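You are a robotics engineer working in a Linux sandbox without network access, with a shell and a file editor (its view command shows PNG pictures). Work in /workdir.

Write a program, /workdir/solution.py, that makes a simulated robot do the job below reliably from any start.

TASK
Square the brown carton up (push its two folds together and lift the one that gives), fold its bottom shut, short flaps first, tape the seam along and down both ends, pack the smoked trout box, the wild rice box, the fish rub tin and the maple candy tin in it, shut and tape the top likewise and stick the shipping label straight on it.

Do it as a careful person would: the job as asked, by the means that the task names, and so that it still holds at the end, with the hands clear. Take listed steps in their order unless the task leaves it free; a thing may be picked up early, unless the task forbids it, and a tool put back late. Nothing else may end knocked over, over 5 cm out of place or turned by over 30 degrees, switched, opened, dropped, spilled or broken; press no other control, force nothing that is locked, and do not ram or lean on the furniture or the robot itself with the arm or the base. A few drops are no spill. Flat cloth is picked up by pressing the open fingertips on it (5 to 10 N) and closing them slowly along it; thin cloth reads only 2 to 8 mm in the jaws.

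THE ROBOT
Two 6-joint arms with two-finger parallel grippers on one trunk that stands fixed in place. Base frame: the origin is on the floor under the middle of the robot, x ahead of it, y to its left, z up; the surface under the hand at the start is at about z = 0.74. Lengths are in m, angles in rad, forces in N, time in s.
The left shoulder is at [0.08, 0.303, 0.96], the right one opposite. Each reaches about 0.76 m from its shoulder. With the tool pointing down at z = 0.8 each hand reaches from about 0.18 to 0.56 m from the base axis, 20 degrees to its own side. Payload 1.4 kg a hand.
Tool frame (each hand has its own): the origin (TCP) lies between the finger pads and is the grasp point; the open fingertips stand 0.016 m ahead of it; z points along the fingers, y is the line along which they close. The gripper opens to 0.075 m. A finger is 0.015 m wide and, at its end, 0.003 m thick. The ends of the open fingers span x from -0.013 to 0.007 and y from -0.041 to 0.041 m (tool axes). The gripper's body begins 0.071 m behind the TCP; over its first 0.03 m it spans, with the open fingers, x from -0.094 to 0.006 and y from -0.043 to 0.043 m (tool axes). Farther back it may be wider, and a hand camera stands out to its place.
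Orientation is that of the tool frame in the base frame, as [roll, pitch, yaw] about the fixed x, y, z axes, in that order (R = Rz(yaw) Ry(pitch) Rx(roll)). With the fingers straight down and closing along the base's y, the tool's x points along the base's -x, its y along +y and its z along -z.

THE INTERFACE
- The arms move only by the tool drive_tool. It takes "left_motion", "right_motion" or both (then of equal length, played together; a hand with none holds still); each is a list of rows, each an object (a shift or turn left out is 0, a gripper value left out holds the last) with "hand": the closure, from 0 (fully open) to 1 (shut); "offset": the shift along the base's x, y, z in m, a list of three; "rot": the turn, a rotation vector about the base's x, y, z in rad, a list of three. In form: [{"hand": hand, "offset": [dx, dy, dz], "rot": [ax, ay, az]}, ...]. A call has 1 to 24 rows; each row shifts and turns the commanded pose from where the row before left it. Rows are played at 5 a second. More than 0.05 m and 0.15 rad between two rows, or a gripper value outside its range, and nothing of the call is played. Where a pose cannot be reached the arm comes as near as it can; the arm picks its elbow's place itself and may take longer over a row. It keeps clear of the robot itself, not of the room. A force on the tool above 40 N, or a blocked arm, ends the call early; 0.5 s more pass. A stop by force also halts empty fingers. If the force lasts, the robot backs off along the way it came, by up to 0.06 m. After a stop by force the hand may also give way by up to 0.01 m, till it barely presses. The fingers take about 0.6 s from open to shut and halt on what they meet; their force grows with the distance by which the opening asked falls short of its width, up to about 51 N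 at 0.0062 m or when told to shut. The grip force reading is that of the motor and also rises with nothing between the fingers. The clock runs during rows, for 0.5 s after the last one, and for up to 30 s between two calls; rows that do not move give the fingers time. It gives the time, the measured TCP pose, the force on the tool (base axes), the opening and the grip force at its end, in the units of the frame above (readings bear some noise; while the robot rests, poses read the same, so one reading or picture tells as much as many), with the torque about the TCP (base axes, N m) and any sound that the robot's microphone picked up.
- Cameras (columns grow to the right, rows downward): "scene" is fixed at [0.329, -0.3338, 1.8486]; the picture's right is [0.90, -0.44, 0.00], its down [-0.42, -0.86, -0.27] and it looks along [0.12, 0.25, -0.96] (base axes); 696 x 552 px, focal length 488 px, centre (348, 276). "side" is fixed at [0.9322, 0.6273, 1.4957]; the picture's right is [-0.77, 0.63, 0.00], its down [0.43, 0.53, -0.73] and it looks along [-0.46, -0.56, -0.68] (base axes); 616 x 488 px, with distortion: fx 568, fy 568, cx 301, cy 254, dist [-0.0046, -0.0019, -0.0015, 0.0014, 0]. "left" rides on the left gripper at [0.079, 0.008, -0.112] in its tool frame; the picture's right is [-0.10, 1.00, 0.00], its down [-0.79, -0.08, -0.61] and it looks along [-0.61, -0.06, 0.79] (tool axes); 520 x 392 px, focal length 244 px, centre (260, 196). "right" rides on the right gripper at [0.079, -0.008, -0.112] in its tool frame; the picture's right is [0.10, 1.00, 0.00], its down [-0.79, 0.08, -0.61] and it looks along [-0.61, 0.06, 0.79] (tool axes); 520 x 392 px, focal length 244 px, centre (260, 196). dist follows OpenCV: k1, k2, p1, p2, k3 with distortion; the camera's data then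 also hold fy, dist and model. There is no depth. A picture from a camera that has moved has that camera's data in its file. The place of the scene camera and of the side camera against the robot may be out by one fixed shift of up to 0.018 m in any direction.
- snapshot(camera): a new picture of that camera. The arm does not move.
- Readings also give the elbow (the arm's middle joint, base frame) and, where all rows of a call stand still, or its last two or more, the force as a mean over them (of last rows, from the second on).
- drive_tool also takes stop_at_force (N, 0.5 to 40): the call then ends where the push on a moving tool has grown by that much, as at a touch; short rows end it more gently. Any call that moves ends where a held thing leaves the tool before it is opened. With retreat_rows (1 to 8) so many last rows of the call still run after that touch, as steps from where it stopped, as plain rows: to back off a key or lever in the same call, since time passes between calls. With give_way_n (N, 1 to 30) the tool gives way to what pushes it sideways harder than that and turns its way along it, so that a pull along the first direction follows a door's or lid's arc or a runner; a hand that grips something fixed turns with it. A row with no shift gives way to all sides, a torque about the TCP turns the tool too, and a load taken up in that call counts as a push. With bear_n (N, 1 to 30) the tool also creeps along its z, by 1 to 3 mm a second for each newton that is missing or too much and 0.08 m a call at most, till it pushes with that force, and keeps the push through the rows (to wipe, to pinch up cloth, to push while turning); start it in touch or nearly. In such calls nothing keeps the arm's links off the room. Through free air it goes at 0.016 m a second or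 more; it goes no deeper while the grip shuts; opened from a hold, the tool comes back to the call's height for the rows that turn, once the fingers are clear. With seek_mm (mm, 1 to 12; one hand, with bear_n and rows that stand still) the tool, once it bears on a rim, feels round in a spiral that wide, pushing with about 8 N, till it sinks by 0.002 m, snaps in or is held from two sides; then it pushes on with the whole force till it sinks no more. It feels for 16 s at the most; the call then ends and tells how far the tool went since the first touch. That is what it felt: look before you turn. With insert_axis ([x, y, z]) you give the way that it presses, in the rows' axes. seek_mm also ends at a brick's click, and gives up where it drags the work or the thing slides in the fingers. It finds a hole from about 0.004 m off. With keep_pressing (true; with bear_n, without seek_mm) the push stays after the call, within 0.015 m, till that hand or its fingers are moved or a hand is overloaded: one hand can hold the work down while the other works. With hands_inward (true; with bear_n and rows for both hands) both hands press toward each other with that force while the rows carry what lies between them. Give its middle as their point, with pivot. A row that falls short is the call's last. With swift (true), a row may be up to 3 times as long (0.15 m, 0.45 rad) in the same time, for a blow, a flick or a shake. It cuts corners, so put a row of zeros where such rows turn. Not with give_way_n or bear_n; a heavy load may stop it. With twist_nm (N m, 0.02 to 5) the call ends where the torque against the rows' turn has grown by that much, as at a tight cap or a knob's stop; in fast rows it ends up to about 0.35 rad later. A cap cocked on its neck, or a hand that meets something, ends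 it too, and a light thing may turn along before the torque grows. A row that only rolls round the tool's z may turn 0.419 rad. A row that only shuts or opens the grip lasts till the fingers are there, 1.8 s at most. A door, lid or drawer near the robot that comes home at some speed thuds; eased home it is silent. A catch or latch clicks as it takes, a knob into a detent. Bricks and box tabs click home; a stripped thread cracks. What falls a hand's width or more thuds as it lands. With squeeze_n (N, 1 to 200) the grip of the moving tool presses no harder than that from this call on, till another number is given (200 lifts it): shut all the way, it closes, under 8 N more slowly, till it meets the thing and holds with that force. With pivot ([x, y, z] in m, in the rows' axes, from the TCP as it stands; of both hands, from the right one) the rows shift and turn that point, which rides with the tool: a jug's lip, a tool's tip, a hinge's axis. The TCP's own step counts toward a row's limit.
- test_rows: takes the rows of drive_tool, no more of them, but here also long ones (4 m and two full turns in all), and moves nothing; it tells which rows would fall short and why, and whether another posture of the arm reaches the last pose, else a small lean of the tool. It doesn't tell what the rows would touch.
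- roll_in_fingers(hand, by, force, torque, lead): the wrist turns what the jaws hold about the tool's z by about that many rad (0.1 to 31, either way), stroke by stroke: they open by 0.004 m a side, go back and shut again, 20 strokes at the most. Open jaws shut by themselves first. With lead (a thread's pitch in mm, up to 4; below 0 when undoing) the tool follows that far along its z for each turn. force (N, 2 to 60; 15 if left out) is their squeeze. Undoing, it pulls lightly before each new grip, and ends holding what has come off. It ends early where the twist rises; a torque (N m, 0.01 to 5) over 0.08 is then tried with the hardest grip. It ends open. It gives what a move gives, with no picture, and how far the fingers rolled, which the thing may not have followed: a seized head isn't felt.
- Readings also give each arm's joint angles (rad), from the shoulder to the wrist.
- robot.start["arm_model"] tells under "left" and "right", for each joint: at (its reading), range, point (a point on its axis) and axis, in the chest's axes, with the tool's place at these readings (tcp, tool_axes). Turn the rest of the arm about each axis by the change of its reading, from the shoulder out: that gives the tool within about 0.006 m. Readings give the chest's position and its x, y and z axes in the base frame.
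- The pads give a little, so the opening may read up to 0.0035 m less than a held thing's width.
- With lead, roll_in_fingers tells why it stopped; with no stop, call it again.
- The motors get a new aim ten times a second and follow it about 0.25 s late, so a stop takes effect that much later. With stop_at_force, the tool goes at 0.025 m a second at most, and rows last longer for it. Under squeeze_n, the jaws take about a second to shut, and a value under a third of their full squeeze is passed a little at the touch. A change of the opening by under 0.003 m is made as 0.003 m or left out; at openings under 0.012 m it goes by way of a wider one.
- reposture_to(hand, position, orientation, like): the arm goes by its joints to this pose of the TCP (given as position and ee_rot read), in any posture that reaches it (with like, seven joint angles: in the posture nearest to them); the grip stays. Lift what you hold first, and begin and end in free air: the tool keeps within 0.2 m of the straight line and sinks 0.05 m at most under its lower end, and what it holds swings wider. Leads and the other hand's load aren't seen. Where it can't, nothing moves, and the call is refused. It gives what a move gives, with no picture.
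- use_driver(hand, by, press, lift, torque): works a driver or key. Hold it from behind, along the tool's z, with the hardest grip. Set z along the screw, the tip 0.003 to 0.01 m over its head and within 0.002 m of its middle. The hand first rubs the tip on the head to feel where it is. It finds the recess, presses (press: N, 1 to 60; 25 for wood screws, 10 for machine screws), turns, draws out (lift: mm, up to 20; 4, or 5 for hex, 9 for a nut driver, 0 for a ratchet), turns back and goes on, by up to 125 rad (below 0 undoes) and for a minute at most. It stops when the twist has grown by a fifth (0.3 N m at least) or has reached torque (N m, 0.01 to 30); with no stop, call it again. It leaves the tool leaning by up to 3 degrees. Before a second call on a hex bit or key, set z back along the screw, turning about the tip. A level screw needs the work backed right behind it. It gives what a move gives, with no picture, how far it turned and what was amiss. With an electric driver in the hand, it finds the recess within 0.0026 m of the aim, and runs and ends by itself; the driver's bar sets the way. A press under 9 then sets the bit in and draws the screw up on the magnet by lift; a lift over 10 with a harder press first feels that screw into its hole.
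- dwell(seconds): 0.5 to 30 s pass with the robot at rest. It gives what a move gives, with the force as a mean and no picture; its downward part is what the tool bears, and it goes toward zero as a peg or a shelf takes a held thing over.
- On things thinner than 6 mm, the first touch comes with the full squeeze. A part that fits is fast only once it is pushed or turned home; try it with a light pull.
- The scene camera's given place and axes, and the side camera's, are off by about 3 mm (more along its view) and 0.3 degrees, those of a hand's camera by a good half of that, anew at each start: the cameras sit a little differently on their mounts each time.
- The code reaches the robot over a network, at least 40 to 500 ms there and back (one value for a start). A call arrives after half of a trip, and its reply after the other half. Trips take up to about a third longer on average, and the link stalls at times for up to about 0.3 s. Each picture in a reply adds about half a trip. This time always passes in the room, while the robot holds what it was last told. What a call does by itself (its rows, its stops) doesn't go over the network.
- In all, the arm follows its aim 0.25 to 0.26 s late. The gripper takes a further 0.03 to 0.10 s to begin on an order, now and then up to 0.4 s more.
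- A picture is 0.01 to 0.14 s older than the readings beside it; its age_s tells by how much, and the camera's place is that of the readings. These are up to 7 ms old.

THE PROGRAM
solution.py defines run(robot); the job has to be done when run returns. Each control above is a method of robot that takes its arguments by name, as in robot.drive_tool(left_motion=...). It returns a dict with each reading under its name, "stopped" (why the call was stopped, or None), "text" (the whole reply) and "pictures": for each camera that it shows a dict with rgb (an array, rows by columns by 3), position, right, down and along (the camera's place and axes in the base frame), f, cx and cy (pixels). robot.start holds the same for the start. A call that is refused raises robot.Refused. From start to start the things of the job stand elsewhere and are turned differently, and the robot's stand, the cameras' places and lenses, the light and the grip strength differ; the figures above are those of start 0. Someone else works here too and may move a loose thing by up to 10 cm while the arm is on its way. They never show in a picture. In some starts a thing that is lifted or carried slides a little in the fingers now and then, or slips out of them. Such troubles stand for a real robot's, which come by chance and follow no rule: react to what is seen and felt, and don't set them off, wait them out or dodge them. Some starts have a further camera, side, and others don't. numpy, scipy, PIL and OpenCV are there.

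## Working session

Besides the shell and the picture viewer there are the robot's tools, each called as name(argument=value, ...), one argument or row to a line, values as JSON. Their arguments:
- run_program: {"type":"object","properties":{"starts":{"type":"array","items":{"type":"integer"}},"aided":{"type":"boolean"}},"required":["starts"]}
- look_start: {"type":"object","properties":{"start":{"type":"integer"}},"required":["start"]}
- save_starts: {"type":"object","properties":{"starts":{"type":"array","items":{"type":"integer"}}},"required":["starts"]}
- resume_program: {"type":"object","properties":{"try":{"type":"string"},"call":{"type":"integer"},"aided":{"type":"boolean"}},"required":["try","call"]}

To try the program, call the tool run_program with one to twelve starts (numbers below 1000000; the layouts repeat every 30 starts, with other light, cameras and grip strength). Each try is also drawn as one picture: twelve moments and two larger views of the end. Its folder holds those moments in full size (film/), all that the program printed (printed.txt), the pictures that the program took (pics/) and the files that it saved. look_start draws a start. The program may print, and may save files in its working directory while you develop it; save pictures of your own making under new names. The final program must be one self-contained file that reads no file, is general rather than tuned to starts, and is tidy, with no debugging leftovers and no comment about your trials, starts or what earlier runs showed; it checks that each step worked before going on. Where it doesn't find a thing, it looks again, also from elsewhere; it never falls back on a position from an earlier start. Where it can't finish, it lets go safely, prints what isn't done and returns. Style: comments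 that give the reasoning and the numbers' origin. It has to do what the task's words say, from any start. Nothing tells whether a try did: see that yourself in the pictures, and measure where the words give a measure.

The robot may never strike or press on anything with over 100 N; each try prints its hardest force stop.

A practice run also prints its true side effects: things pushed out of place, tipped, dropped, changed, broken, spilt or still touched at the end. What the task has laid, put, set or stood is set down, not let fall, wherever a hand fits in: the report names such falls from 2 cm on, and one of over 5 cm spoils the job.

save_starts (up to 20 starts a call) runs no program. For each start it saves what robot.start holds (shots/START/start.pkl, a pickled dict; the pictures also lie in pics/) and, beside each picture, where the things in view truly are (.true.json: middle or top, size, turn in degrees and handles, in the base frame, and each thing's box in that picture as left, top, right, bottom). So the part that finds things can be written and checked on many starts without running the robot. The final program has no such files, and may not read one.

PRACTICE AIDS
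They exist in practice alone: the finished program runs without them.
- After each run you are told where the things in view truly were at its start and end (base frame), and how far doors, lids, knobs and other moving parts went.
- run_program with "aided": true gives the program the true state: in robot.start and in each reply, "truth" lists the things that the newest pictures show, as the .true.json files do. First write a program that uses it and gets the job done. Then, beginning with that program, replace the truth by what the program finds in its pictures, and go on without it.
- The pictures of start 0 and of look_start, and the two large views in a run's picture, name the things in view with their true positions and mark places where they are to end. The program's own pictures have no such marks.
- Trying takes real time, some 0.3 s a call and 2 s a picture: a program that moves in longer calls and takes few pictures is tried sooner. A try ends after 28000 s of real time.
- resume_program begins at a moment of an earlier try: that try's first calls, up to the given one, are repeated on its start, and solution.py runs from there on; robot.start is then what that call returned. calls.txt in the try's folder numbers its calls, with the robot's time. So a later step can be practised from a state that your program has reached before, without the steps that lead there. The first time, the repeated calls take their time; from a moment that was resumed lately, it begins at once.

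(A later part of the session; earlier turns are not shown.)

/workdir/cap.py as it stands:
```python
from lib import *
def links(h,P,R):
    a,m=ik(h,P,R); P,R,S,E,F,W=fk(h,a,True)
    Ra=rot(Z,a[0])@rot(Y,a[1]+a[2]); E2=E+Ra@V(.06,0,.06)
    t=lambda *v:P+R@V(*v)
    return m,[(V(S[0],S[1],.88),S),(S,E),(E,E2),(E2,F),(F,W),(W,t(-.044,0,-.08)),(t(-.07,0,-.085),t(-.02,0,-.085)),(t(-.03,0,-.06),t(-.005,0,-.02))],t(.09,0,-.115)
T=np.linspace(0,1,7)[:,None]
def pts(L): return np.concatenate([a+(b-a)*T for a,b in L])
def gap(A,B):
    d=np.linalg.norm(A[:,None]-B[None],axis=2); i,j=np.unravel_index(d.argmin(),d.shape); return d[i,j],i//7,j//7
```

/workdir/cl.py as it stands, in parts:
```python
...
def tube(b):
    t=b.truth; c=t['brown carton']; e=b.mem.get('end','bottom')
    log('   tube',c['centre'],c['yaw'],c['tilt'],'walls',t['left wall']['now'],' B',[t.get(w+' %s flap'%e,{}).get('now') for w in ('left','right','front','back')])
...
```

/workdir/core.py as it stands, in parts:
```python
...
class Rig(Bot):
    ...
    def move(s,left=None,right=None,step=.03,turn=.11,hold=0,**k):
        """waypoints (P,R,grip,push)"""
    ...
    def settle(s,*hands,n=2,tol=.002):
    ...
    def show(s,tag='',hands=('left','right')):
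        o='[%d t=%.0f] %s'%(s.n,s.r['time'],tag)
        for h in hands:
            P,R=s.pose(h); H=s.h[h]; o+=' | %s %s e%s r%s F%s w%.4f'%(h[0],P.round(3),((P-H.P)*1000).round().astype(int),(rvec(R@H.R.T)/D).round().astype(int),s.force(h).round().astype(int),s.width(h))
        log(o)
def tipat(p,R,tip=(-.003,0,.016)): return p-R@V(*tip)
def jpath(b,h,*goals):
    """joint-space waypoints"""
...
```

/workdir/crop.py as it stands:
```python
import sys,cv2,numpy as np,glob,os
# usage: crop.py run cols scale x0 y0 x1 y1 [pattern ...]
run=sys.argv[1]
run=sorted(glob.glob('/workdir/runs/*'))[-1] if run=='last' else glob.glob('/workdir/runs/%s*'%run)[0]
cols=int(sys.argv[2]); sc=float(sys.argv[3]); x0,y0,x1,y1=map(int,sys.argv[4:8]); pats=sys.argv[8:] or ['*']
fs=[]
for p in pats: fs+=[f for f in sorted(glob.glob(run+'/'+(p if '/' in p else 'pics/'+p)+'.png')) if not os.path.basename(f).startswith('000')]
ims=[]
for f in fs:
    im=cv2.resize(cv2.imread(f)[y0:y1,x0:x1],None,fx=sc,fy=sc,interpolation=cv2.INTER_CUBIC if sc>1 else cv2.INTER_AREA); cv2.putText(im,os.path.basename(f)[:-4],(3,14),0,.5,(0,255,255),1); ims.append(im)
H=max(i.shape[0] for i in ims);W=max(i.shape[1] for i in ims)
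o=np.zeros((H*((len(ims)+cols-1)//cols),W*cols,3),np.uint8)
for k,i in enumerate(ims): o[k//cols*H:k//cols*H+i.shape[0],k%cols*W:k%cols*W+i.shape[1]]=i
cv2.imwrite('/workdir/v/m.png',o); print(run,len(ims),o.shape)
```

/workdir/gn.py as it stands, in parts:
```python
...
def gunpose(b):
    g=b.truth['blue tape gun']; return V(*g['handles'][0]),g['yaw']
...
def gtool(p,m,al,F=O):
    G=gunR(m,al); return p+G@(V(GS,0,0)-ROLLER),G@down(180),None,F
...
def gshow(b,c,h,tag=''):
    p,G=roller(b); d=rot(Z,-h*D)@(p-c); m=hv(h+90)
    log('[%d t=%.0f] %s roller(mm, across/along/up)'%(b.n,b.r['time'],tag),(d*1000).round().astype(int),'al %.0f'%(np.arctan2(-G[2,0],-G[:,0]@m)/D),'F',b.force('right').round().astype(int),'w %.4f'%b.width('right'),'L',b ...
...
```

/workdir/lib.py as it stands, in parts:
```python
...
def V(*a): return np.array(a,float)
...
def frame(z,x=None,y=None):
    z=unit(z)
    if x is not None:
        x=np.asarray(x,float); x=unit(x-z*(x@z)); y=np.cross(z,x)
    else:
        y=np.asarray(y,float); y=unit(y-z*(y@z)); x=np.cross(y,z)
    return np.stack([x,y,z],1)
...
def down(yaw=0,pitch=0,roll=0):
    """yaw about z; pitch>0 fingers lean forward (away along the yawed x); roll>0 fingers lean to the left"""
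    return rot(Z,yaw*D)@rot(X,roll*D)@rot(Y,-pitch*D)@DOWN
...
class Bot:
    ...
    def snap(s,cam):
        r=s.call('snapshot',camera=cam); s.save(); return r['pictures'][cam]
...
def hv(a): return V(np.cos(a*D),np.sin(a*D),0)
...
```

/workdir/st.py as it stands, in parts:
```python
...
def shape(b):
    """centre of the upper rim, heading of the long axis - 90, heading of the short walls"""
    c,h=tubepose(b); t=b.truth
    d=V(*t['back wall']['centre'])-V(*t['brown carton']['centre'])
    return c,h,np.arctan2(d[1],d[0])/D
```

View /workdir/v/m.png

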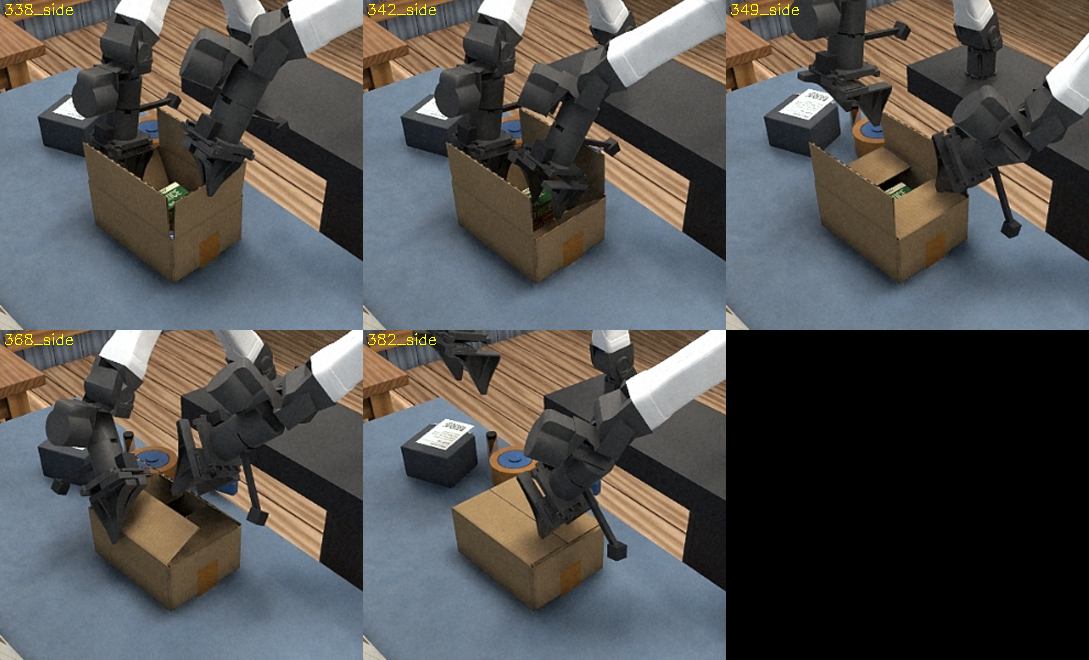

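```bash
cd /workdir; cat runs/071_start0/solution.py | sed -n 5,30p; cat runs/072_start0/solution.py | sed -n 9,30p; cat >> cl.py <<'E'
def takegun(b,c,h):
    H,yaw=gunpose(b); P=H+hv(yaw)*GS; R=down(yaw+180); m=hv(h+90)
    b.move(right=[(P+Z*.17+Y*-.04,down(20),.3),(P+Z*.17,R),(P+Z*.06,R)],step=.04,turn=.14); b.settle('right'); b.move(right=[(P,R,.3)]); b.move(right=[(None,None,1)])
    b.h['right'].carry=(4.2,V(.06,0,0)); b.h['right'].at=V(.176,.04,0)
    b.move(right=[(P+Z*.16,None)],step=.02)
    b.move(right=[gtool(V(c[0],c[1],.9)-m*.32-X*.04,m,60),gtool(V(c[0],c[1],.87)-m*.17,m,93)],step=.03,turn=.1); b.settle('right'); gshow(b,c,h,'pre')
def tape(b,c,h):
    m=hv(h+90); u=hv(h)
    def k(s,z,al,Fm=0,Fz=0): return gtool(c+m*s+Z*z+u*.008,m,al,m*Fm+Z*Fz)
    def go(*a,**kw):
        b.move(right=[k(*a)],step=.012,turn=.07,**kw); gshow(b,c,h,a[:2]); tube(b)
    go(-.14,-.055,93); go(-.118,-.055,93); go(-.116,-.055,93,7); b.snap('side'); go(-.116,-.025,93,7,1); go(-.116,.0,90,6.5,1)
    go(-.116,.01,86,1,1); go(-.11,.028,80); go(-.085,.024,75); go(-.085,.012,75,1,-7); go(-.06,.012,75,.5,-7); go(-.03,.012,75,.5,-7); b.snap('side')
    P=b.h['left'].P
    b.move(left=[(None,None,None,O),(P+m*.02+Z*.015,None),(P+m*.14+Z*.05,None),(V(.44,.42,1.10),down(-10,45),1)]); tube(b)
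    go(.04,.012,58,.5,-7); go(.105,.012,35,.5,-6.5); go(.125,.014,25,.5,0); go(.15,.005,3); go(.15,-.036,3)
    R=down(-10,28,-22)
    def hold(z,F=O,s=.01): return (tipat(c+m*s+Z*z,R,V(0,0,.016)),R,1,F)
    via=[(c+m*.22+Z*.21,down(-10,45,-10)),(c+m*.04+Z*.15,down(-10,42,-18))]
    b.move(left=via+[hold(.03)],step=.035); b.settle('left'); b.move(left=[hold(0),hold(0,-Z*12)],step=.012); b.show('hold')
    go(.138,-.036,3); go(.12,-.036,3,-3,0); go(.12,-.07,3,-3,-1); b.show(); b.snap('side')
    go(.14,-.07,3,0,0)
    b.move(left=[hold(0)]+via[::-1]+[(V(.44,.42,1.10),down(-10,45))],step=.035)
    go(.145,-.06,30); go(.16,-.06,55); go(.2,-.06,55); go(.25,-.06,55); b.snap('side'); b.snap('scene')
E
cat > solution.py <<'E'
import sys; sys.path.insert(0,'/workdir')
from cl import *
def run(robot):
  try:
    b=Rig(robot,'/workdir/runs/076_start0/state_318.pkl')
    c,h=V(.4475,-.112,.845),3
    takegun(b,c,h); tape(b,c,h)
  except Exception:
    import traceback; log(traceback.format_exc()[-300:])
E
./py dry.py
```

```text
    b=Rig(robot,'/workdir/runs/067_start0/state_150.pkl')
    c=V(.441,-.121,.924); h=-1.5; m=hv(h+90); u=hv(h)
    def k(s,z,al,Fm=0,Fz=0): return gtool(c+m*s+Z*z+u*.008,m,al,m*Fm+Z*Fz)
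    def go(*a,**kw):
        b.move(right=[k(*a)],step=.012,turn=.07,**kw); gshow(b,c,h,a[:2]); tube(b)
    R=down(-10,28,-22)
    def hold(z,F=O,s=.01): return (tipat(c+m*s+Z*z,R,V(0,0,.016)),R,1,F)
    go(.12,-.04,3,-3); go(.12,-.05,3,-3,-1); go(.12,-.06,3,-3,-1);go(.12,-.07,3,-3,-1); b.snap('side')
    for al in (12,22,32,42): go(.13,-.07,al,-2)
    b.snap('side')
  except Exception:
    import traceback; log(traceback.format_exc()[-300:])
        b.move(right=[k(*a)],step=.012,turn=.07,**kw); gshow(b,c,h,a[:2]); tube(b)
    R=down(-10,28,-22)
    def hold(z,F=O,s=.01): return (tipat(c+m*s+Z*z,R,V(0,0,.016)),R,1,F)
    go(.136,-.07,12)
    b.move(left=[hold(0),hold(.04),(c+m*.04+Z*.15,down(-10,42,-18)),(c+m*.22+Z*.21,down(-10,45,-10)),(V(.44,.42,1.10),down(-10,45))],step=.035)
    go(.138,-.062,35); go(.134,-.058,45); go(.134,-.054,55); b.snap('side'); go(.134,-.05,65); go(.132,-.045,75); b.snap('side')
    go(.14,-.06,65); go(.15,-.075,65); go(.16,-.09,65); b.snap('side')
  except Exception:
    import traceback; log(traceback.format_exc()[-300:])
  !! gap 338 0.11 <- [340 t=626] (0.04, 0.012) roll
dry done
```

resume_program(
  try="076_start0",
  call=318,
  aided=true,
)

```text
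start 0: the program ran to its end; ended at 675 s after 46 calls; force stops 0; side effects: post gun is still touched; picture: runs/077_start0/film.png
truly, at the start (base frame, m): brown carton middle [0.484, 0.089, 0.742], turned -100.0 degrees; smoked trout box middle [0.32, 0.256, 0.754], turned 103.0 degrees; brown carton inside top [0.441, 0.097, 0.823], turned -100.0 degrees; wild rice box middle [0.38, 0.427, 0.758], turned 137.0 degrees; fish rub tin middle [0.491, 0.428, 0.759], turned 173.0 degrees; maple candy tin middle [0.535, 0.306, 0.759], turned -6.0 degrees; shipping label middle [0.385, -0.496, 0.815], turned -65.0 degrees; brown carton back bottom flap middle [0.366, -0.052, 0.751], turned to 0.0 degrees (shut 90.0, open 0.0); brown carton back wall middle [0.456, -0.068, 0.751], turned to 178.0 degrees (shut 90.0, open 0.0); brown carton front bottom flap middle [0.395, 0.105, 0.742], turned to 0.0 degrees (shut 90.0, open 0.0); brown carton left bottom flap middle [0.404, 0.134, 0.748], turned to 0.0 degrees (shut 90.0, open 0.0); brown carton left wall middle [0.49, 0.119, 0.748], turned to 2.0 degrees (shut 90.0, open 0.0); brown carton back top flap middle [0.546, -0.084, 0.751], turned to 0.0 degrees (shut 90.0, open 0.0); brown carton front top flap middle [0.574, 0.073, 0.742], turned to 0.0 degrees (shut 90.0, open 0.0); brown carton left top flap middle [0.576, 0.104, 0.748], turned to 0.0 degrees (shut 90.0, open 0.0); blue tape gun middle [0.51, -0.295, 0.769], turned -8.0 degrees
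truly, at the end (base frame, m): brown carton middle [0.53, -0.11, 0.792], turned -87.0 degrees; shipping label middle [0.385, -0.496, 0.815], turned -65.0 degrees; blue tape gun middle [0.437, 0.165, 0.935], turned -84.0 degrees; brown carton left wall middle [0.442, -0.003, 0.792], turned to 89.7 degrees (shut 90.0, open 0.0); brown carton left top flap middle [0.444, -0.044, 0.839], turned to 90.0 degrees (shut 90.0, open 0.0); brown carton front top flap middle [0.489, -0.112, 0.843], turned to 90.2 degrees (shut 90.0, open 0.0); brown carton back top flap middle [0.407, -0.117, 0.843], turned to 90.3 degrees (shut 90.0, open 0.0); brown carton back wall middle [0.366, -0.12, 0.792], turned to 90.3 degrees (shut 90.0, open 0.0); brown carton right top flap middle [0.452, -0.186, 0.836], turned to 94.2 degrees (shut 90.0, open 0.0)
truly, parts that move: brown carton back bottom flap turns from 90 (shut) to 0 (open) degrees: 0 at the start, 0 to 90 on the way, 90 at the end; brown carton back wall turns from 90 (shut) to 0 (open) degrees: 178 at the start, 90.1 to 178 on the way, 90.3 at the end; brown carton front bottom flap turns from 90 (shut) to 0 (open) degrees: 0 at the start, 0 to 90.2 on the way, 90 at the end; brown carton left bottom flap turns from 90 (shut) to 0 (open) degrees: 0 at the start, 0 to 89.9 on the way, 89.7 at the end; brown carton left wall turns from 90 (shut) to 0 (open) degrees: 2 at the start, 2 to 89.9 on the way, 89.7 at the end; brown carton back top flap turns from 90 (shut) to 0 (open) degrees: 0 at the start, -1.5 to 90.4 on the way, 90.3 at the end; brown carton front top flap turns from 90 (shut) to 0 (open) degrees: 0 at the start, 0 to 90.4 on the way, 90.2 at the end; brown carton left top flap turns from 90 (shut) to 0 (open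) degrees: 0 at the start, -5.6 to 129.5 on the way, 90 at the end
```

```bash
cd /workdir; ./ll | sed 's/roller(mm, across.along.up)//; s/ L \[[^]]*\]//'; python3 crop.py last 2 1.2 110 20 540 340 '*side'
```

```text
/workdir/runs/077_start0
[327 t=605] pre  [   1 -172   26] al 93 F [-1  0 -2] w 0.0217
[328 t=608] (-0.14, -0.055)  [  10 -142  -54] al 93 F [ 2  0 -4] w 0.0217 ## [0.529, -0.107, 0.792] -87.0 89.8  B [90.0, 94.2, 90.3, 90.3]
[329 t=609] (-0.118, -0.055)  [  12 -119  -50] al 93 F [ 2 -1 -5] w 0.0217 ## [0.529, -0.107, 0.792] -87.0 89.8  B [90.0, 94.2, 90.3, 90.3]
  >> ['heard: rip']
[330 t=610] (-0.116, -0.055)  [  11 -106  -48] al 95 F [ 3 -6 -7] w 0.0217 ## [0.529, -0.107, 0.792] -87.0 89.8  B [90.0, 94.2, 90.3, 90.3]
  >> ['heard: rip']
[332 t=612] (-0.116, -0.025)  [  13 -105  -16] al 95 F [ 0 -6 -6] w 0.0217 ## [0.529, -0.107, 0.792] -87.0 89.8  B [90.0, 94.2, 90.3, 90.3]
  >> ['heard: rip']
[333 t=614] (-0.116, 0.0)  [ 14 -64  25] al 96 F [ 0  0 -7] w 0.0217 ## [0.529, -0.107, 0.792] -87.0 89.8  B [90.0, 94.2, 90.3, 90.3]
[334 t=616] (-0.116, 0.01)  [  17 -106   24] al 87 F [ 0 -1 -6] w 0.0217 ## [0.529, -0.107, 0.792] -87.0 89.8  B [90.0, 94.2, 90.3, 90.3]
[335 t=617] (-0.11, 0.028)  [  10 -111   30] al 80 F [ 0 -2 -8] w 0.0217 ## [0.529, -0.107, 0.792] -87.0 89.8  B [90.0, 94.2, 90.3, 90.3]
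[336 t=619] (-0.085, 0.024)  [  7 -85  24] al 75 F [-4 -3 -5] w 0.0217 ## [0.529, -0.107, 0.792] -87.0 89.7  B [90.0, 94.2, 90.3, 90.3]
  >> ['heard: rip']
[337 t=620] (-0.085, 0.012)  [  4 -83   9] al 75 F [1 0 4] w 0.0217 ## [0.529, -0.107, 0.792] -87.0 89.7  B [90.3, 94.2, 90.3, 90.3]
  >> ['heard: rip']
[338 t=622] (-0.06, 0.012)  [  6 -67   9] al 73 F [-2 -3  3] w 0.0217 ## [0.529, -0.107, 0.792] -87.0 89.7  B [90.3, 94.2, 90.3, 90.3]
  >> ['heard: rip']
[339 t=623] (-0.03, 0.012)  [  5 -39  10] al 73 F [-3 -3  3] w 0.0217 ## [0.529, -0.107, 0.792] -87.0 89.7  B [90.4, 94.2, 90.3, 90.4] ## [0.529, -0.107, 0.792] -87.0 90 walls 89.7  B [90.0, 94.2, 90.3, 90.3]
  >> ['heard: rip, rip']
[343 t=634] (0.04, 0.012)  [ 4 36  7] al 57 F [-2 -5  2] w 0.0217 ## [0.529, -0.107, 0.792] -87.0 89.7  B [90.0, 94.2, 90.2, 90.3]
  >> ['heard: rip, rip']
[344 t=638] (0.105, 0.012)  [  6 109   3] al 36 F [-2 -6  1] w 0.0217 ## [0.529, -0.107, 0.792] -87.0 89.7  B [90.0, 94.2, 90.2, 90.3]
[345 t=639] (0.125, 0.014)  [  7 131  21] al 27 F [-3 -7 -3] w 0.0217 ## [0.529, -0.107, 0.792] -87.0 89.7  B [90.0, 94.2, 90.2, 90.3]
[346 t=642] (0.15, 0.005)  [  7 150  11] al 4 F [ -3 -10  -1] w 0.0217 ## [0.529, -0.107, 0.792] -87.0 89.7  B [90.0, 94.2, 90.2, 90.3]
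[347 t=643] (0.15, -0.036)  [  6 150 -28] al 3 F [-4 -9 -1] w 0.0217 ## [0.529, -0.107, 0.792] -87.0 89.7  B [90.0, 94.2, 90.2, 90.3]
[351 t=653] hold | l [ 0.437 -0.088  0.854] e[-3  7 -5]  | r [0.438 0.211 0.868] e[-1  0  9] 
[352 t=654] (0.138, -0.036)  [  5 137 -40] al 1 F [  4  12 -11] w 0.0217 ## [0.529, -0.107, 0.792] -87.0 89.7  B [90.0, 94.2, 90.2, 90.3]
  >> ['heard: rip']
[353 t=655] (0.12, -0.036)  [ 11 132 -34] al 4 F [ 2 12 -7] w 0.0217 ## [0.53, -0.11, 0.792] -87.0 89.8  B [90.0, 94.2, 90.2, 90.3]
  >> ['heard: rip']
[354 t=657] (0.12, -0.07)  [ 14 133 -64] al 4 F [ 0  4 -3] w 0.0217 ## [0.53, -0.11, 0.792] -87.0 89.8  B [90.0, 94.2, 90.2, 90.3]
[354 t=657]  | l [ 0.438 -0.091  0.853] e[-2  5 -5]  | r [0.438 0.194 0.833] e[-2 12  9] 
[356 t=658] (0.14, -0.07)  [  8 143 -64] al 3 F [ 0  0 -4] w 0.0217 ## [0.53, -0.11, 0.792] -87.0 89.7  B [90.0, 94.2, 90.2, 90.3]
[359 t=668] (0.145, -0.06)  [  9 148 -61] al 30 F [ 2  5 -6] w 0.0217 ## [0.53, -0.11, 0.792] -87.0 89.7  B [90.0, 94.2, 90.2, 90.3]
[360 t=670] (0.16, -0.06)  [  9 164 -59] al 56 F [ 0  0 -4] w 0.0217 ## [0.53, -0.11, 0.792] -87.0 89.7  B [90.0, 94.2, 90.2, 90.3]
[361 t=672] (0.2, -0.06)  [  8 204 -52] al 57 F [-3 -8 -3] w 0.0217 ## [0.53, -0.11, 0.792] -87.0 89.7  B [90.0, 94.2, 90.2, 90.3]
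  >> ['heard: snap']
[362 t=674] (0.25, -0.06)  [  9 255 -53] al 57 F [-3 -8 -2] w 0.0217 ## [0.53, -0.11, 0.792] -87.0 89.7  B [90.0, 94.2, 90.2, 90.3]
/workdir/runs/077_start0 5 (1152, 1032, 3)
```

View /workdir/v/m.png

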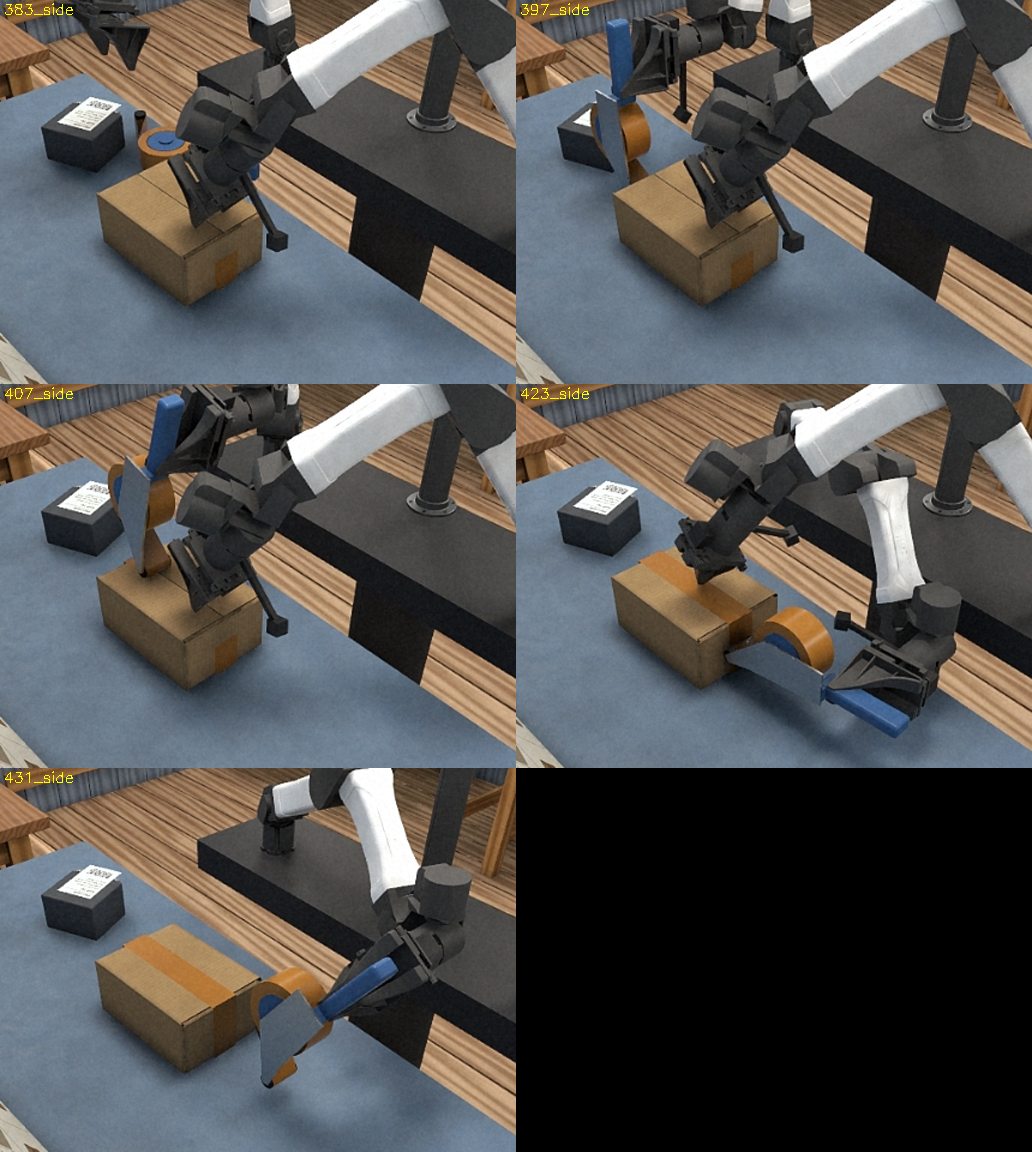

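```bash
cd /workdir; ./py - <<'E'
import cv2,glob,numpy as np
a=cv2.imread('runs/077_start0/pics/431_side.png')[140:280,170:350]
f=sorted(glob.glob('runs/077_start0/pics/*scene.png'))[-1]
b=cv2.imread(f)[200:340,270:450]
cv2.imwrite('v/m.png',cv2.resize(np.hstack([a,b]),None,fx=3.5,fy=3.5,interpolation=cv2.INTER_CUBIC))
E
```

```text
(no output)
```

View /workdir/v/m.png

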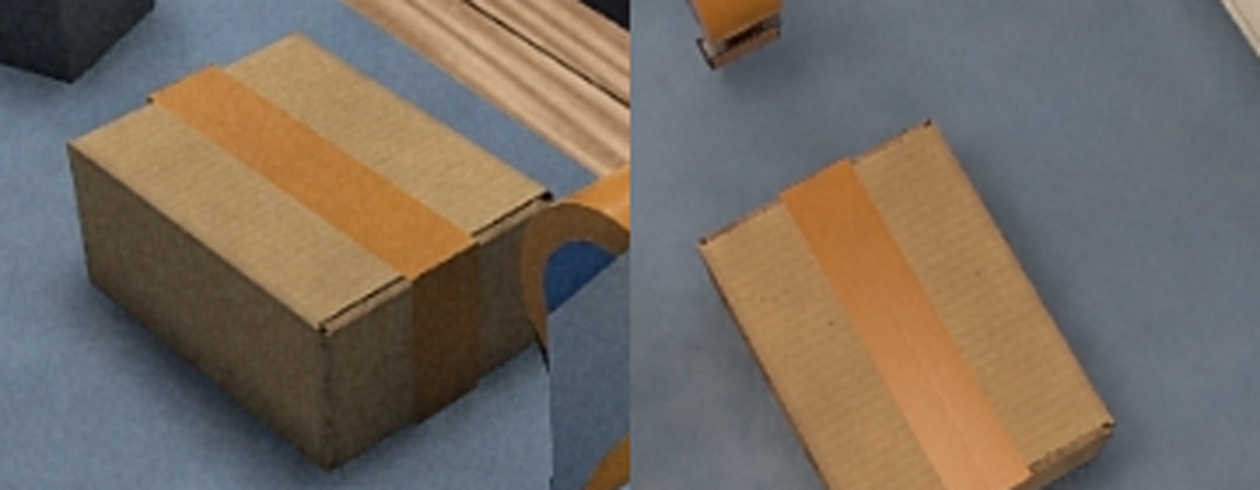

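```bash
cd /workdir; ls runs/077_start0/state* | tail -1; cat lay.py | head -12; cat > lab1.py <<'E'
from cap import *
import glob
def truth(s):
    t={}
    for f in glob.glob('shots/%d/pics/*.true.json'%s)+glob.glob('shots/%d/*.true.json'%s):
        d=json.load(open(f)); d=d if isinstance(d,list) else d.get('things',d)
        for x in d: t[x['name']]=x
    return t
if __name__=='__main__':
  for s in range(30):
    t=truth(s); L=t.get('shipping label')
    if not L: print(s,'none'); continue
    d=L['yaw']+90; c=V(*L['centre']); g=t.get('blue tape gun')
    o=[]
    for gam in (-60,-30,0,30,60):
        best=None
        for be in (0,10,20,30,40,50):
            for sd in (1,-1):
                z=hv(d+gam)*np.cos(be*D)-Z*np.sin(be*D); R=frame(z,x=sd*hv(d+gam+90)); P=c-hv(d)*.047-z*.006
                ok=True
                for back in (0,.035):
                    m,Lk,cam=links('right',P-z*back,R); p=pts(Lk[3:6])
                    clear=np.maximum(p[:,0]-.15,p[:,2]-.885).min()
                    if m<.1 or clear<.055: ok=False
                if ok and best is None: best=be
        o.append(best)
    print(s,c[:2],d,o,'gun',g and g['centre'][:2])
E
./py lab1.py
```

```text
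runs/077_start0/state_364.pkl
import pickle,numpy as np,cv2
T=pickle.load(open('truth0.pkl','rb'))
S=260
def px(p): return (int((.7-p[1])*S),int((1.0-p[0])*S))
def rect(c,sx,sy,yaw):
    a=np.radians(yaw); R=np.array([[np.cos(a),-np.sin(a)],[np.sin(a),np.cos(a)]])
    return [np.array(c[:2])+R@np.array(v)*1 for v in ((sx/2,sy/2),(-sx/2,sy/2),(-sx/2,-sy/2),(sx/2,-sy/2))]
out=[]
for s in range(30):
    im=np.full((int(.9*S),int(1.5*S),3),255,np.uint8); t={k['name']:k for k in (T[s] if isinstance(T[s],list) else T[s].values())}
    for x in (.2,.4,.6,.8): cv2.line(im,px((x,.7)),px((x,-.8)),(225,225,225))
    for y in (-.6,-.3,0,.3,.6): cv2.line(im,px((0,y)),px((1,y)),(225,225,225))
0 [ 0.385 -0.496] 25.0 [40, 50, 40, 40, None] gun [0.51, -0.295]
1 [ 0.434 -0.541] 26.0 [30, 40, 10, None, None] gun [0.521, -0.344]
2 [ 0.552 -0.555] -20.0 [0, 10, 20, 10, 10] gun [0.405, -0.379]
3 [ 0.55  -0.364] 4.0 [10, 20, 20, 10, 20] gun [0.43, -0.203]
4 [ 0.581 -0.513] -4.0 [10, 20, 10, 0, None] gun None
5 [ 0.365 -0.429] -19.0 [10, 30, 50, 50, 30] gun [0.431, -0.237]
6 [ 0.374 -0.471] 2.0 [30, 50, 50, 40, 40] gun [0.432, -0.274]
7 [ 0.381 -0.528] 16.0 [40, 50, 40, 40, None] gun None
8 [ 0.325 -0.566] -20.0 [20, 40, None, None, 50] gun [0.424, -0.328]
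9 [ 0.437 -0.427] -3.0 [10, 30, 40, 10, 20] gun None
10 [ 0.397 -0.43 ] -38.0 [20, 10, 30, 40, 30] gun [0.547, -0.233]
11 [ 0.423 -0.573] -8.0 [20, 30, 40, 20, 50] gun None
12 [ 0.435 -0.48 ] 0.0 [20, 30, 40, 10, 40] gun None
13 [ 0.328 -0.447] 28.0 [None, None, 50, 40, None] gun [0.415, -0.248]
14 [ 0.649 -0.559] 4.0 [0, 10, 0, 0, None] gun [0.554, -0.342]
15 [ 0.572 -0.449] -24.0 [10, 10, 20, 20, 0] gun [0.474, -0.266]
16 [ 0.385 -0.43 ] 0.0 [20, 50, 50, 40, 30] gun [0.379, -0.27]
17 [ 0.485 -0.53 ] 0.0 [20, 30, 20, 10, None] gun None
18 [ 0.367 -0.617] 40.0 [50, 50, None, None, None] gun [0.452, -0.397]
19 [ 0.459 -0.416] -22.0 [10, 10, 30, 30, 10] gun [0.369, -0.238]
20 [ 0.352 -0.522] -19.0 [10, 40, 50, 50, 40] gun [0.532, -0.341]
21 [ 0.437 -0.432] 21.0 [30, 40, 20, 20, None] gun [0.527, -0.189]
22 [ 0.385 -0.38 ] 0.0 [10, 50, 50, 40, 20] gun None
23 [ 0.354 -0.459] 5.0 [30, 50, 50, 40, 40] gun [0.422, -0.255]
24 [ 0.364 -0.497] 33.0 [40, 50, 40, 50, None] gun [0.442, -0.299]
25 [ 0.417 -0.528] 26.0 [30, 40, 10, 50, None] gun [0.406, -0.326]
26 [ 0.485 -0.38 ] 0.0 [10, 20, 30, 10, 20] gun [0.479, -0.22]
27 [ 0.515 -0.453] -23.0 [10, 10, 30, 20, 10] gun None
28 [ 0.574 -0.583] -24.0 [0, 10, 20, 10, 10] gun [0.45, -0.386]
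29 [ 0.535 -0.38 ] 0.0 [10, 20, 20, 10, 20] gun [0.529, -0.22]
```

```bash
cd /workdir; cat > lab2.py <<'E'
from lab1 import *
for s in range(30):
    t=truth(s); L=t.get('shipping label')
    d=L['yaw']+90; c=V(*L['centre']); o=[]
    for sd in (1,-1):
        ok_=[]
        for be in range(20,76,5):
            z=hv(d)*np.cos(be*D)-Z*np.sin(be*D); R=frame(z,x=sd*hv(d+90)); P=c-hv(d)*.037-z*.016
            ok=True
            for back in (0,.035):
                m,Lk,cam=links('right',P-z*back,R); p=pts(Lk[3:6])
                clear=np.maximum(p[:,0]-.15,p[:,2]-.885).min()
                if m<.1 or clear<.055: ok=False
            if ok: ok_.append(be)
        o.append((ok_[0],ok_[-1]) if ok_ else None)
    print(s,c[:2],d,o)
E
./py lab2.py
```

```text
0 [ 0.385 -0.496] 25.0 [(35, 75), None]
1 [ 0.434 -0.541] 26.0 [(20, 75), None]
2 [ 0.552 -0.555] -20.0 [(20, 75), (20, 75)]
3 [ 0.55  -0.364] 4.0 [(20, 75), (25, 75)]
4 [ 0.581 -0.513] -4.0 [(20, 75), (20, 75)]
5 [ 0.365 -0.429] -19.0 [(50, 75), (50, 75)]
6 [ 0.374 -0.471] 2.0 [(45, 75), None]
7 [ 0.381 -0.528] 16.0 [(40, 75), None]
8 [ 0.325 -0.566] -20.0 [(60, 75), None]
9 [ 0.437 -0.427] -3.0 [(35, 75), (40, 75)]
10 [ 0.397 -0.43 ] -38.0 [(45, 75), (30, 75)]
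11 [ 0.423 -0.573] -8.0 [(40, 75), None]
12 [ 0.435 -0.48 ] 0.0 [(30, 75), None]
13 [ 0.328 -0.447] 28.0 [(45, 75), None]
14 [ 0.649 -0.559] 4.0 [(20, 55), (20, 30)]
15 [ 0.572 -0.449] -24.0 [(20, 75), (20, 75)]
16 [ 0.385 -0.43 ] 0.0 [(45, 75), (65, 75)]
17 [ 0.485 -0.53 ] 0.0 [(20, 75), None]
18 [ 0.367 -0.617] 40.0 [(65, 75), None]
19 [ 0.459 -0.416] -22.0 [(35, 75), (30, 75)]
20 [ 0.352 -0.522] -19.0 [(50, 75), (45, 75)]
21 [ 0.437 -0.432] 21.0 [(20, 75), None]
22 [ 0.385 -0.38 ] 0.0 [(45, 75), (50, 75)]
23 [ 0.354 -0.459] 5.0 [(50, 75), None]
24 [ 0.364 -0.497] 33.0 [(35, 75), None]
25 [ 0.417 -0.528] 26.0 [(20, 75), None]
26 [ 0.485 -0.38 ] 0.0 [(25, 75), (30, 75)]
27 [ 0.515 -0.453] -23.0 [(25, 75), (25, 75)]
28 [ 0.574 -0.583] -24.0 [(20, 75), (20, 75)]
29 [ 0.535 -0.38 ] 0.0 [(20, 75), (25, 75)]
```

```bash
cd /workdir; cat >> cl.py <<'E'
def putgun(b,c,h):
    H,yaw=V(.24,-.23,.769),-72; P=H+hv(yaw)*GS; R=down(yaw+180); m=hv(h+90); c=V(c[0],c[1],.90)
    b.move(right=[gtool(c+m*.2,m,60),gtool(c+Z*.01,m,75),gtool(c-m*.22+Z*.01,m,75),gtool(c-m*.32-X*.04,m,60),(P+Z*.16,R),(P+Z*.03,R)],step=.035,turn=.1)
    b.settle('right'); b.move(right=[(P,R)],step=.012)
    b.h['right'].carry=(0,O); b.h['right'].at=V(0,0,.012); b.move(right=[(P,R)]); b.move(right=[(None,None,.3)]); b.move(right=[(P+Z*.17,R),(P+Z*.17-Y*.05,down(60,10))],turn=.14)
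def labR(d,be): return frame(hv(d)*np.cos(be*D)-Z*np.sin(be*D),x=hv(d+90))
def lab(b):
    t=b.truth['shipping label']; log('   label',t['centre'],t['yaw'],t['tilt'],t['foot_top_z'])
E
cat > solution.py <<'E'
import sys; sys.path.insert(0,'/workdir')
from cl import *
def run(robot):
  try:
    b=Rig(robot,'/workdir/runs/077_start0/state_364.pkl')
    c,h=V(.448,-.115,.845),3
    putgun(b,c,h)
    t=b.truth['shipping label']; d=t['yaw']+90; L=V(*t['centre']); R=labR(d,55)
    P=L-hv(d)*.038-R[:,2]*.016; g=1-.04/.075
    b.move(right=jpath(b,'right',(P-R[:,2]*.07,R,g)),step=.04,turn=.14); b.settle('right'); b.snap('right'); b.snap('side')
    b.move(right=[(P,R,g)],step=.012); b.settle('right'); b.show('at'); b.snap('right'); b.snap('side'); lab(b)
    b.move(right=[(P,R,.7),(P,R,.85),(P,R,1)],hold=3); b.show('pinch'); b.snap('right'); b.snap('side'); lab(b)
    for s,z in ((.015,.005),(.04,.02),(.06,.06),(.06,.14)):
        b.move(right=[(P-hv(d)*s*.5+Z*z,R)],step=.012); b.show((s,z)); b.snap('right'); b.snap('side'); lab(b)
  except Exception:
    import traceback; log(traceback.format_exc()[-300:])
E
./py dry.py
```

```text
dry done
```

resume_program(
  try="077_start0",
  call=364,
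  aided=true,
)

```text
start 0: the program ran to its end; ended at 719 s after 29 calls; force stops 0; side effects: post label is still touched; picture: runs/078_start0/film.png
truly, at the start (base frame, m): brown carton middle [0.484, 0.089, 0.742], turned -100.0 degrees; smoked trout box middle [0.32, 0.256, 0.754], turned 103.0 degrees; brown carton inside top [0.441, 0.097, 0.823], turned -100.0 degrees; wild rice box middle [0.38, 0.427, 0.758], turned 137.0 degrees; fish rub tin middle [0.491, 0.428, 0.759], turned 173.0 degrees; maple candy tin middle [0.535, 0.306, 0.759], turned -6.0 degrees; shipping label middle [0.385, -0.496, 0.815], turned -65.0 degrees; brown carton back bottom flap middle [0.366, -0.052, 0.751], turned to 0.0 degrees (shut 90.0, open 0.0); brown carton back wall middle [0.456, -0.068, 0.751], turned to 178.0 degrees (shut 90.0, open 0.0); brown carton front bottom flap middle [0.395, 0.105, 0.742], turned to 0.0 degrees (shut 90.0, open 0.0); brown carton left bottom flap middle [0.404, 0.134, 0.748], turned to 0.0 degrees (shut 90.0, open 0.0); brown carton left wall middle [0.49, 0.119, 0.748], turned to 2.0 degrees (shut 90.0, open 0.0); brown carton back top flap middle [0.546, -0.084, 0.751], turned to 0.0 degrees (shut 90.0, open 0.0); brown carton front top flap middle [0.574, 0.073, 0.742], turned to 0.0 degrees (shut 90.0, open 0.0); brown carton left top flap middle [0.576, 0.104, 0.748], turned to 0.0 degrees (shut 90.0, open 0.0); blue tape gun middle [0.51, -0.295, 0.769], turned -8.0 degrees
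truly, at the end (base frame, m): brown carton middle [0.53, -0.11, 0.792], turned -87.0 degrees; shipping label middle [0.339, -0.514, 0.913], turned -62.0 degrees; label feeder middle [0.408, -0.485, 0.777], turned -65.0 degrees; blue tape gun middle [0.286, -0.311, 0.769], turned -70.0 degrees; brown carton right wall middle [0.455, -0.226, 0.792], turned to 89.7 degrees (shut 90.0, open 0.0); brown carton right top flap middle [0.452, -0.186, 0.836], turned to 94.2 degrees (shut 90.0, open 0.0); brown carton back top flap middle [0.407, -0.117, 0.843], turned to 90.3 degrees (shut 90.0, open 0.0); brown carton back wall middle [0.366, -0.12, 0.792], turned to 90.3 degrees (shut 90.0, open 0.0)
truly, parts that move: brown carton back bottom flap turns from 90 (shut) to 0 (open) degrees: 0 at the start, 0 to 0 on the way, 0 at the end; brown carton back wall turns from 90 (shut) to 0 (open) degrees: 178 at the start, 90.2 to 178 on the way, 90.3 at the end; brown carton front bottom flap turns from 90 (shut) to 0 (open) degrees: 0 at the start, 0 to 0 on the way, 0 at the end; brown carton left bottom flap turns from 90 (shut) to 0 (open) degrees: 0 at the start, 0 to 0 on the way, 0 at the end; brown carton left wall turns from 90 (shut) to 0 (open) degrees: 2 at the start, 2 to 89.8 on the way, 89.7 at the end; brown carton back top flap turns from 90 (shut) to 0 (open) degrees: 0 at the start, 0 to 90.4 on the way, 90.3 at the end; brown carton front top flap turns from 90 (shut) to 0 (open) degrees: 0 at the start, 0 to 90.3 on the way, 90.2 at the end; brown carton left top flap turns from 90 (shut) to 0 (open) degrees: 0 at the start, 0 to 90.4 on the way, 90 at the end
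```

```bash
cd /workdir; ./ll | sed 's/| l [^|]*//'; python3 crop.py last 4 1.6 0 0 200 190 '*side'; cp v/m.png v/a.png; python3 crop.py last 4 .62 0 0 520 392 '*right'; ./py - <<'E'
import cv2,numpy as np
a=cv2.imread('v/a.png');b=cv2.imread('v/m.png');w=min(a.shape[1],b.shape[1]);cv2.imwrite('v/m.png',np.vstack([a[:,:w],b[:,:w]]))
E
```

```text
/workdir/runs/078_start0
   jpath zmin 0.885
[376 t=704] at | r [ 0.342 -0.517  0.829] e[ 0 -1  1] 
   label [0.385, -0.496, 0.815] -65.0 0 [0.814, 0.816]
[379 t=708] pinch | r [ 0.347 -0.515  0.847] e[ 5  1 19] 
   label [0.391, -0.493, 0.83] -65.0 0 [0.815, 0.845]
[382 t=710] (0.015, 0.005) | r [ 0.345 -0.518  0.848] e[10  2 15] 
   label [0.384, -0.495, 0.837] -63.0 35 [0.815, 0.858]
[385 t=712] (0.04, 0.02) | r [ 0.334 -0.52   0.852] e[10  4  4] 
   label [0.378, -0.495, 0.831] -62.0 3 [0.815, 0.848]
[388 t=714] (0.06, 0.06) | r [ 0.316 -0.526  0.888] e[1 2 0] 
   label [0.353, -0.506, 0.849] -62.0 35 [0.815, 0.882]
[391 t=718] (0.06, 0.14) | r [ 0.316 -0.526  0.968] e[1 2 0] 
   label [0.339, -0.514, 0.913] -62.0 61 [0.864, 0.962]
/workdir/runs/078_start0 7 (608, 1280, 3)
/workdir/runs/078_start0 7 (486, 1288, 3)
```

View /workdir/v/m.png

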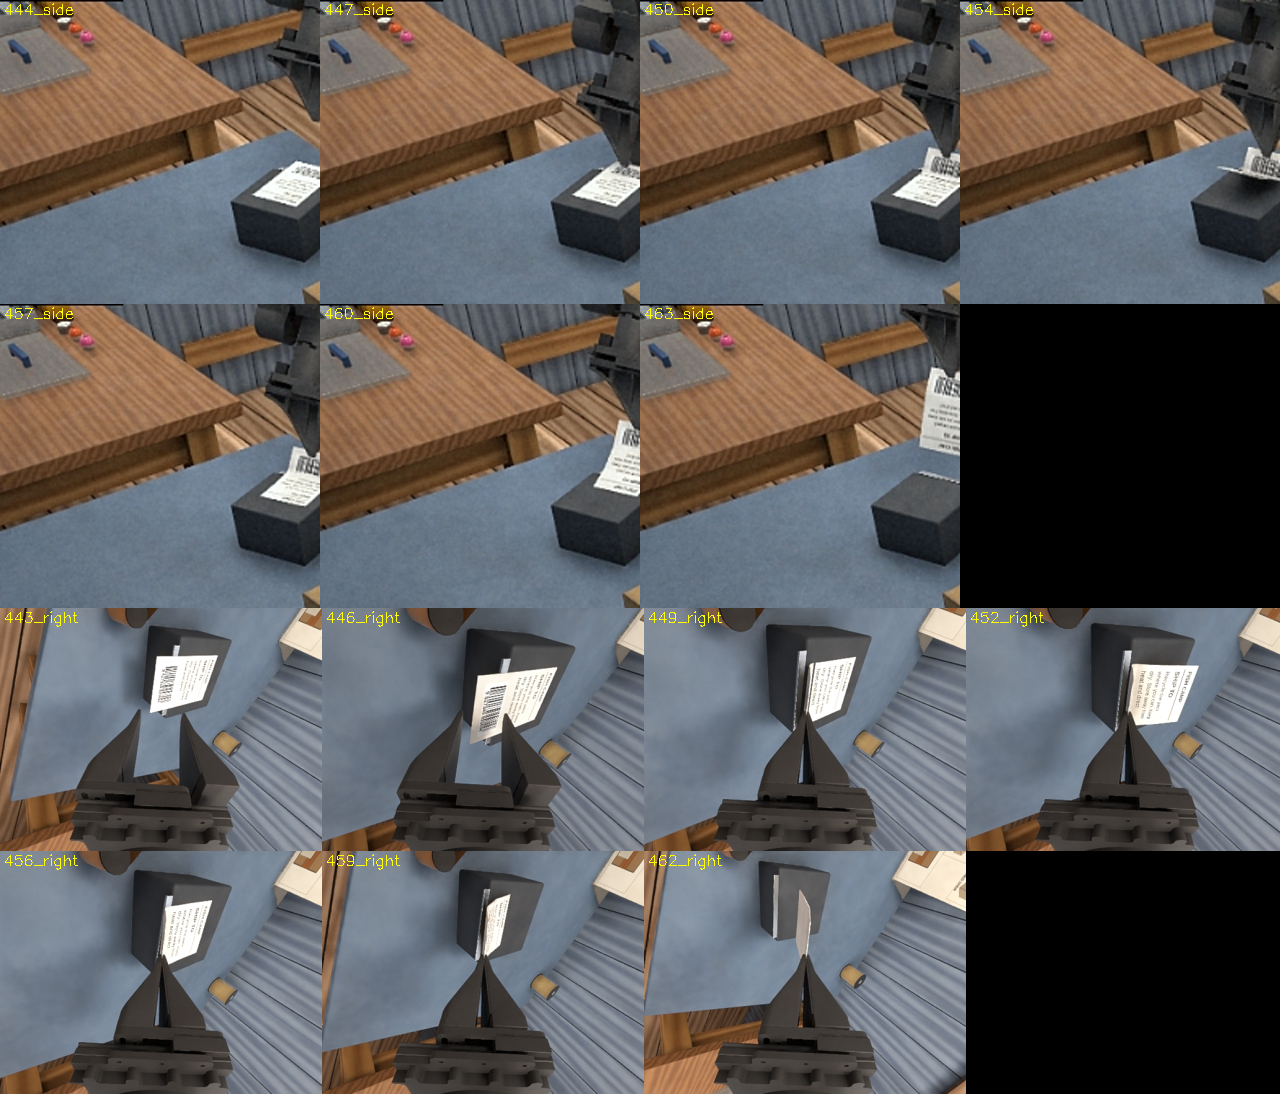

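```bash
cd /workdir; ls runs/078_start0/state* | tail -1
cat > solution.py <<'E'
import sys; sys.path.insert(0,'/workdir')
from cl import *
def run(robot):
  try:
    b=Rig(robot,'/workdir/runs/078_start0/state_393.pkl')
    c,h=V(.448,-.115,.845),3; m=hv(h+90); u=hv(h); T=c-u*.03
    def at(s,z,be,g=None): R=labR(h+90,be); return (tipat(T+m*s+Z*z,R,V(0,0,.016)),R,g)
    b.move(right=jpath(b,'right',at(-.10,.12,35)),step=.04,turn=.14)
    b.move(right=[at(-.04,.09,25)]); b.settle('right'); b.show('over'); b.snap('scene'); b.snap('side'); lab(b)
    for s,z in ((-.035,.06),(-.04,.045),(-.045,.03),(-.048,.015),(-.049,.006)):
        b.move(right=[at(s,z,25)],step=.008); b.show((s,z)); lab(b)
    b.snap('side'); b.snap('right')
    R=down(-10,28,-22)
    def hold(z,F=O,s=.025): return (tipat(T+m*s+Z*z,R,V(0,0,.016)),R,1,F)
    via=[(c+m*.22+Z*.21,down(-10,45,-10)),(c+m*.04+Z*.15,down(-10,42,-18))]
    b.move(left=via+[hold(.03)],step=.035); b.settle('left'); b.move(left=[hold(0),hold(0,-Z*8)],step=.012); b.show('hold'); lab(b); b.snap('side')
    b.move(right=[at(-.049,.012,25,.85)]); b.show('open'); lab(b); b.snap('right')
    for s,z in ((-.06,.012),(-.075,.013),(-.09,.016),(-.12,.03)):
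        b.move(right=[at(s,z,25)],step=.008); b.show((s,z)); lab(b)
    b.snap('side'); b.snap('right')
    b.move(left=[hold(0)]+via[::-1],step=.035); b.snap('side'); b.snap('scene'); lab(b)
  except Exception:
    import traceback; log(traceback.format_exc()[-300:])
E
./py dry.py
```

```text
runs/078_start0/state_393.pkl
dry done
```

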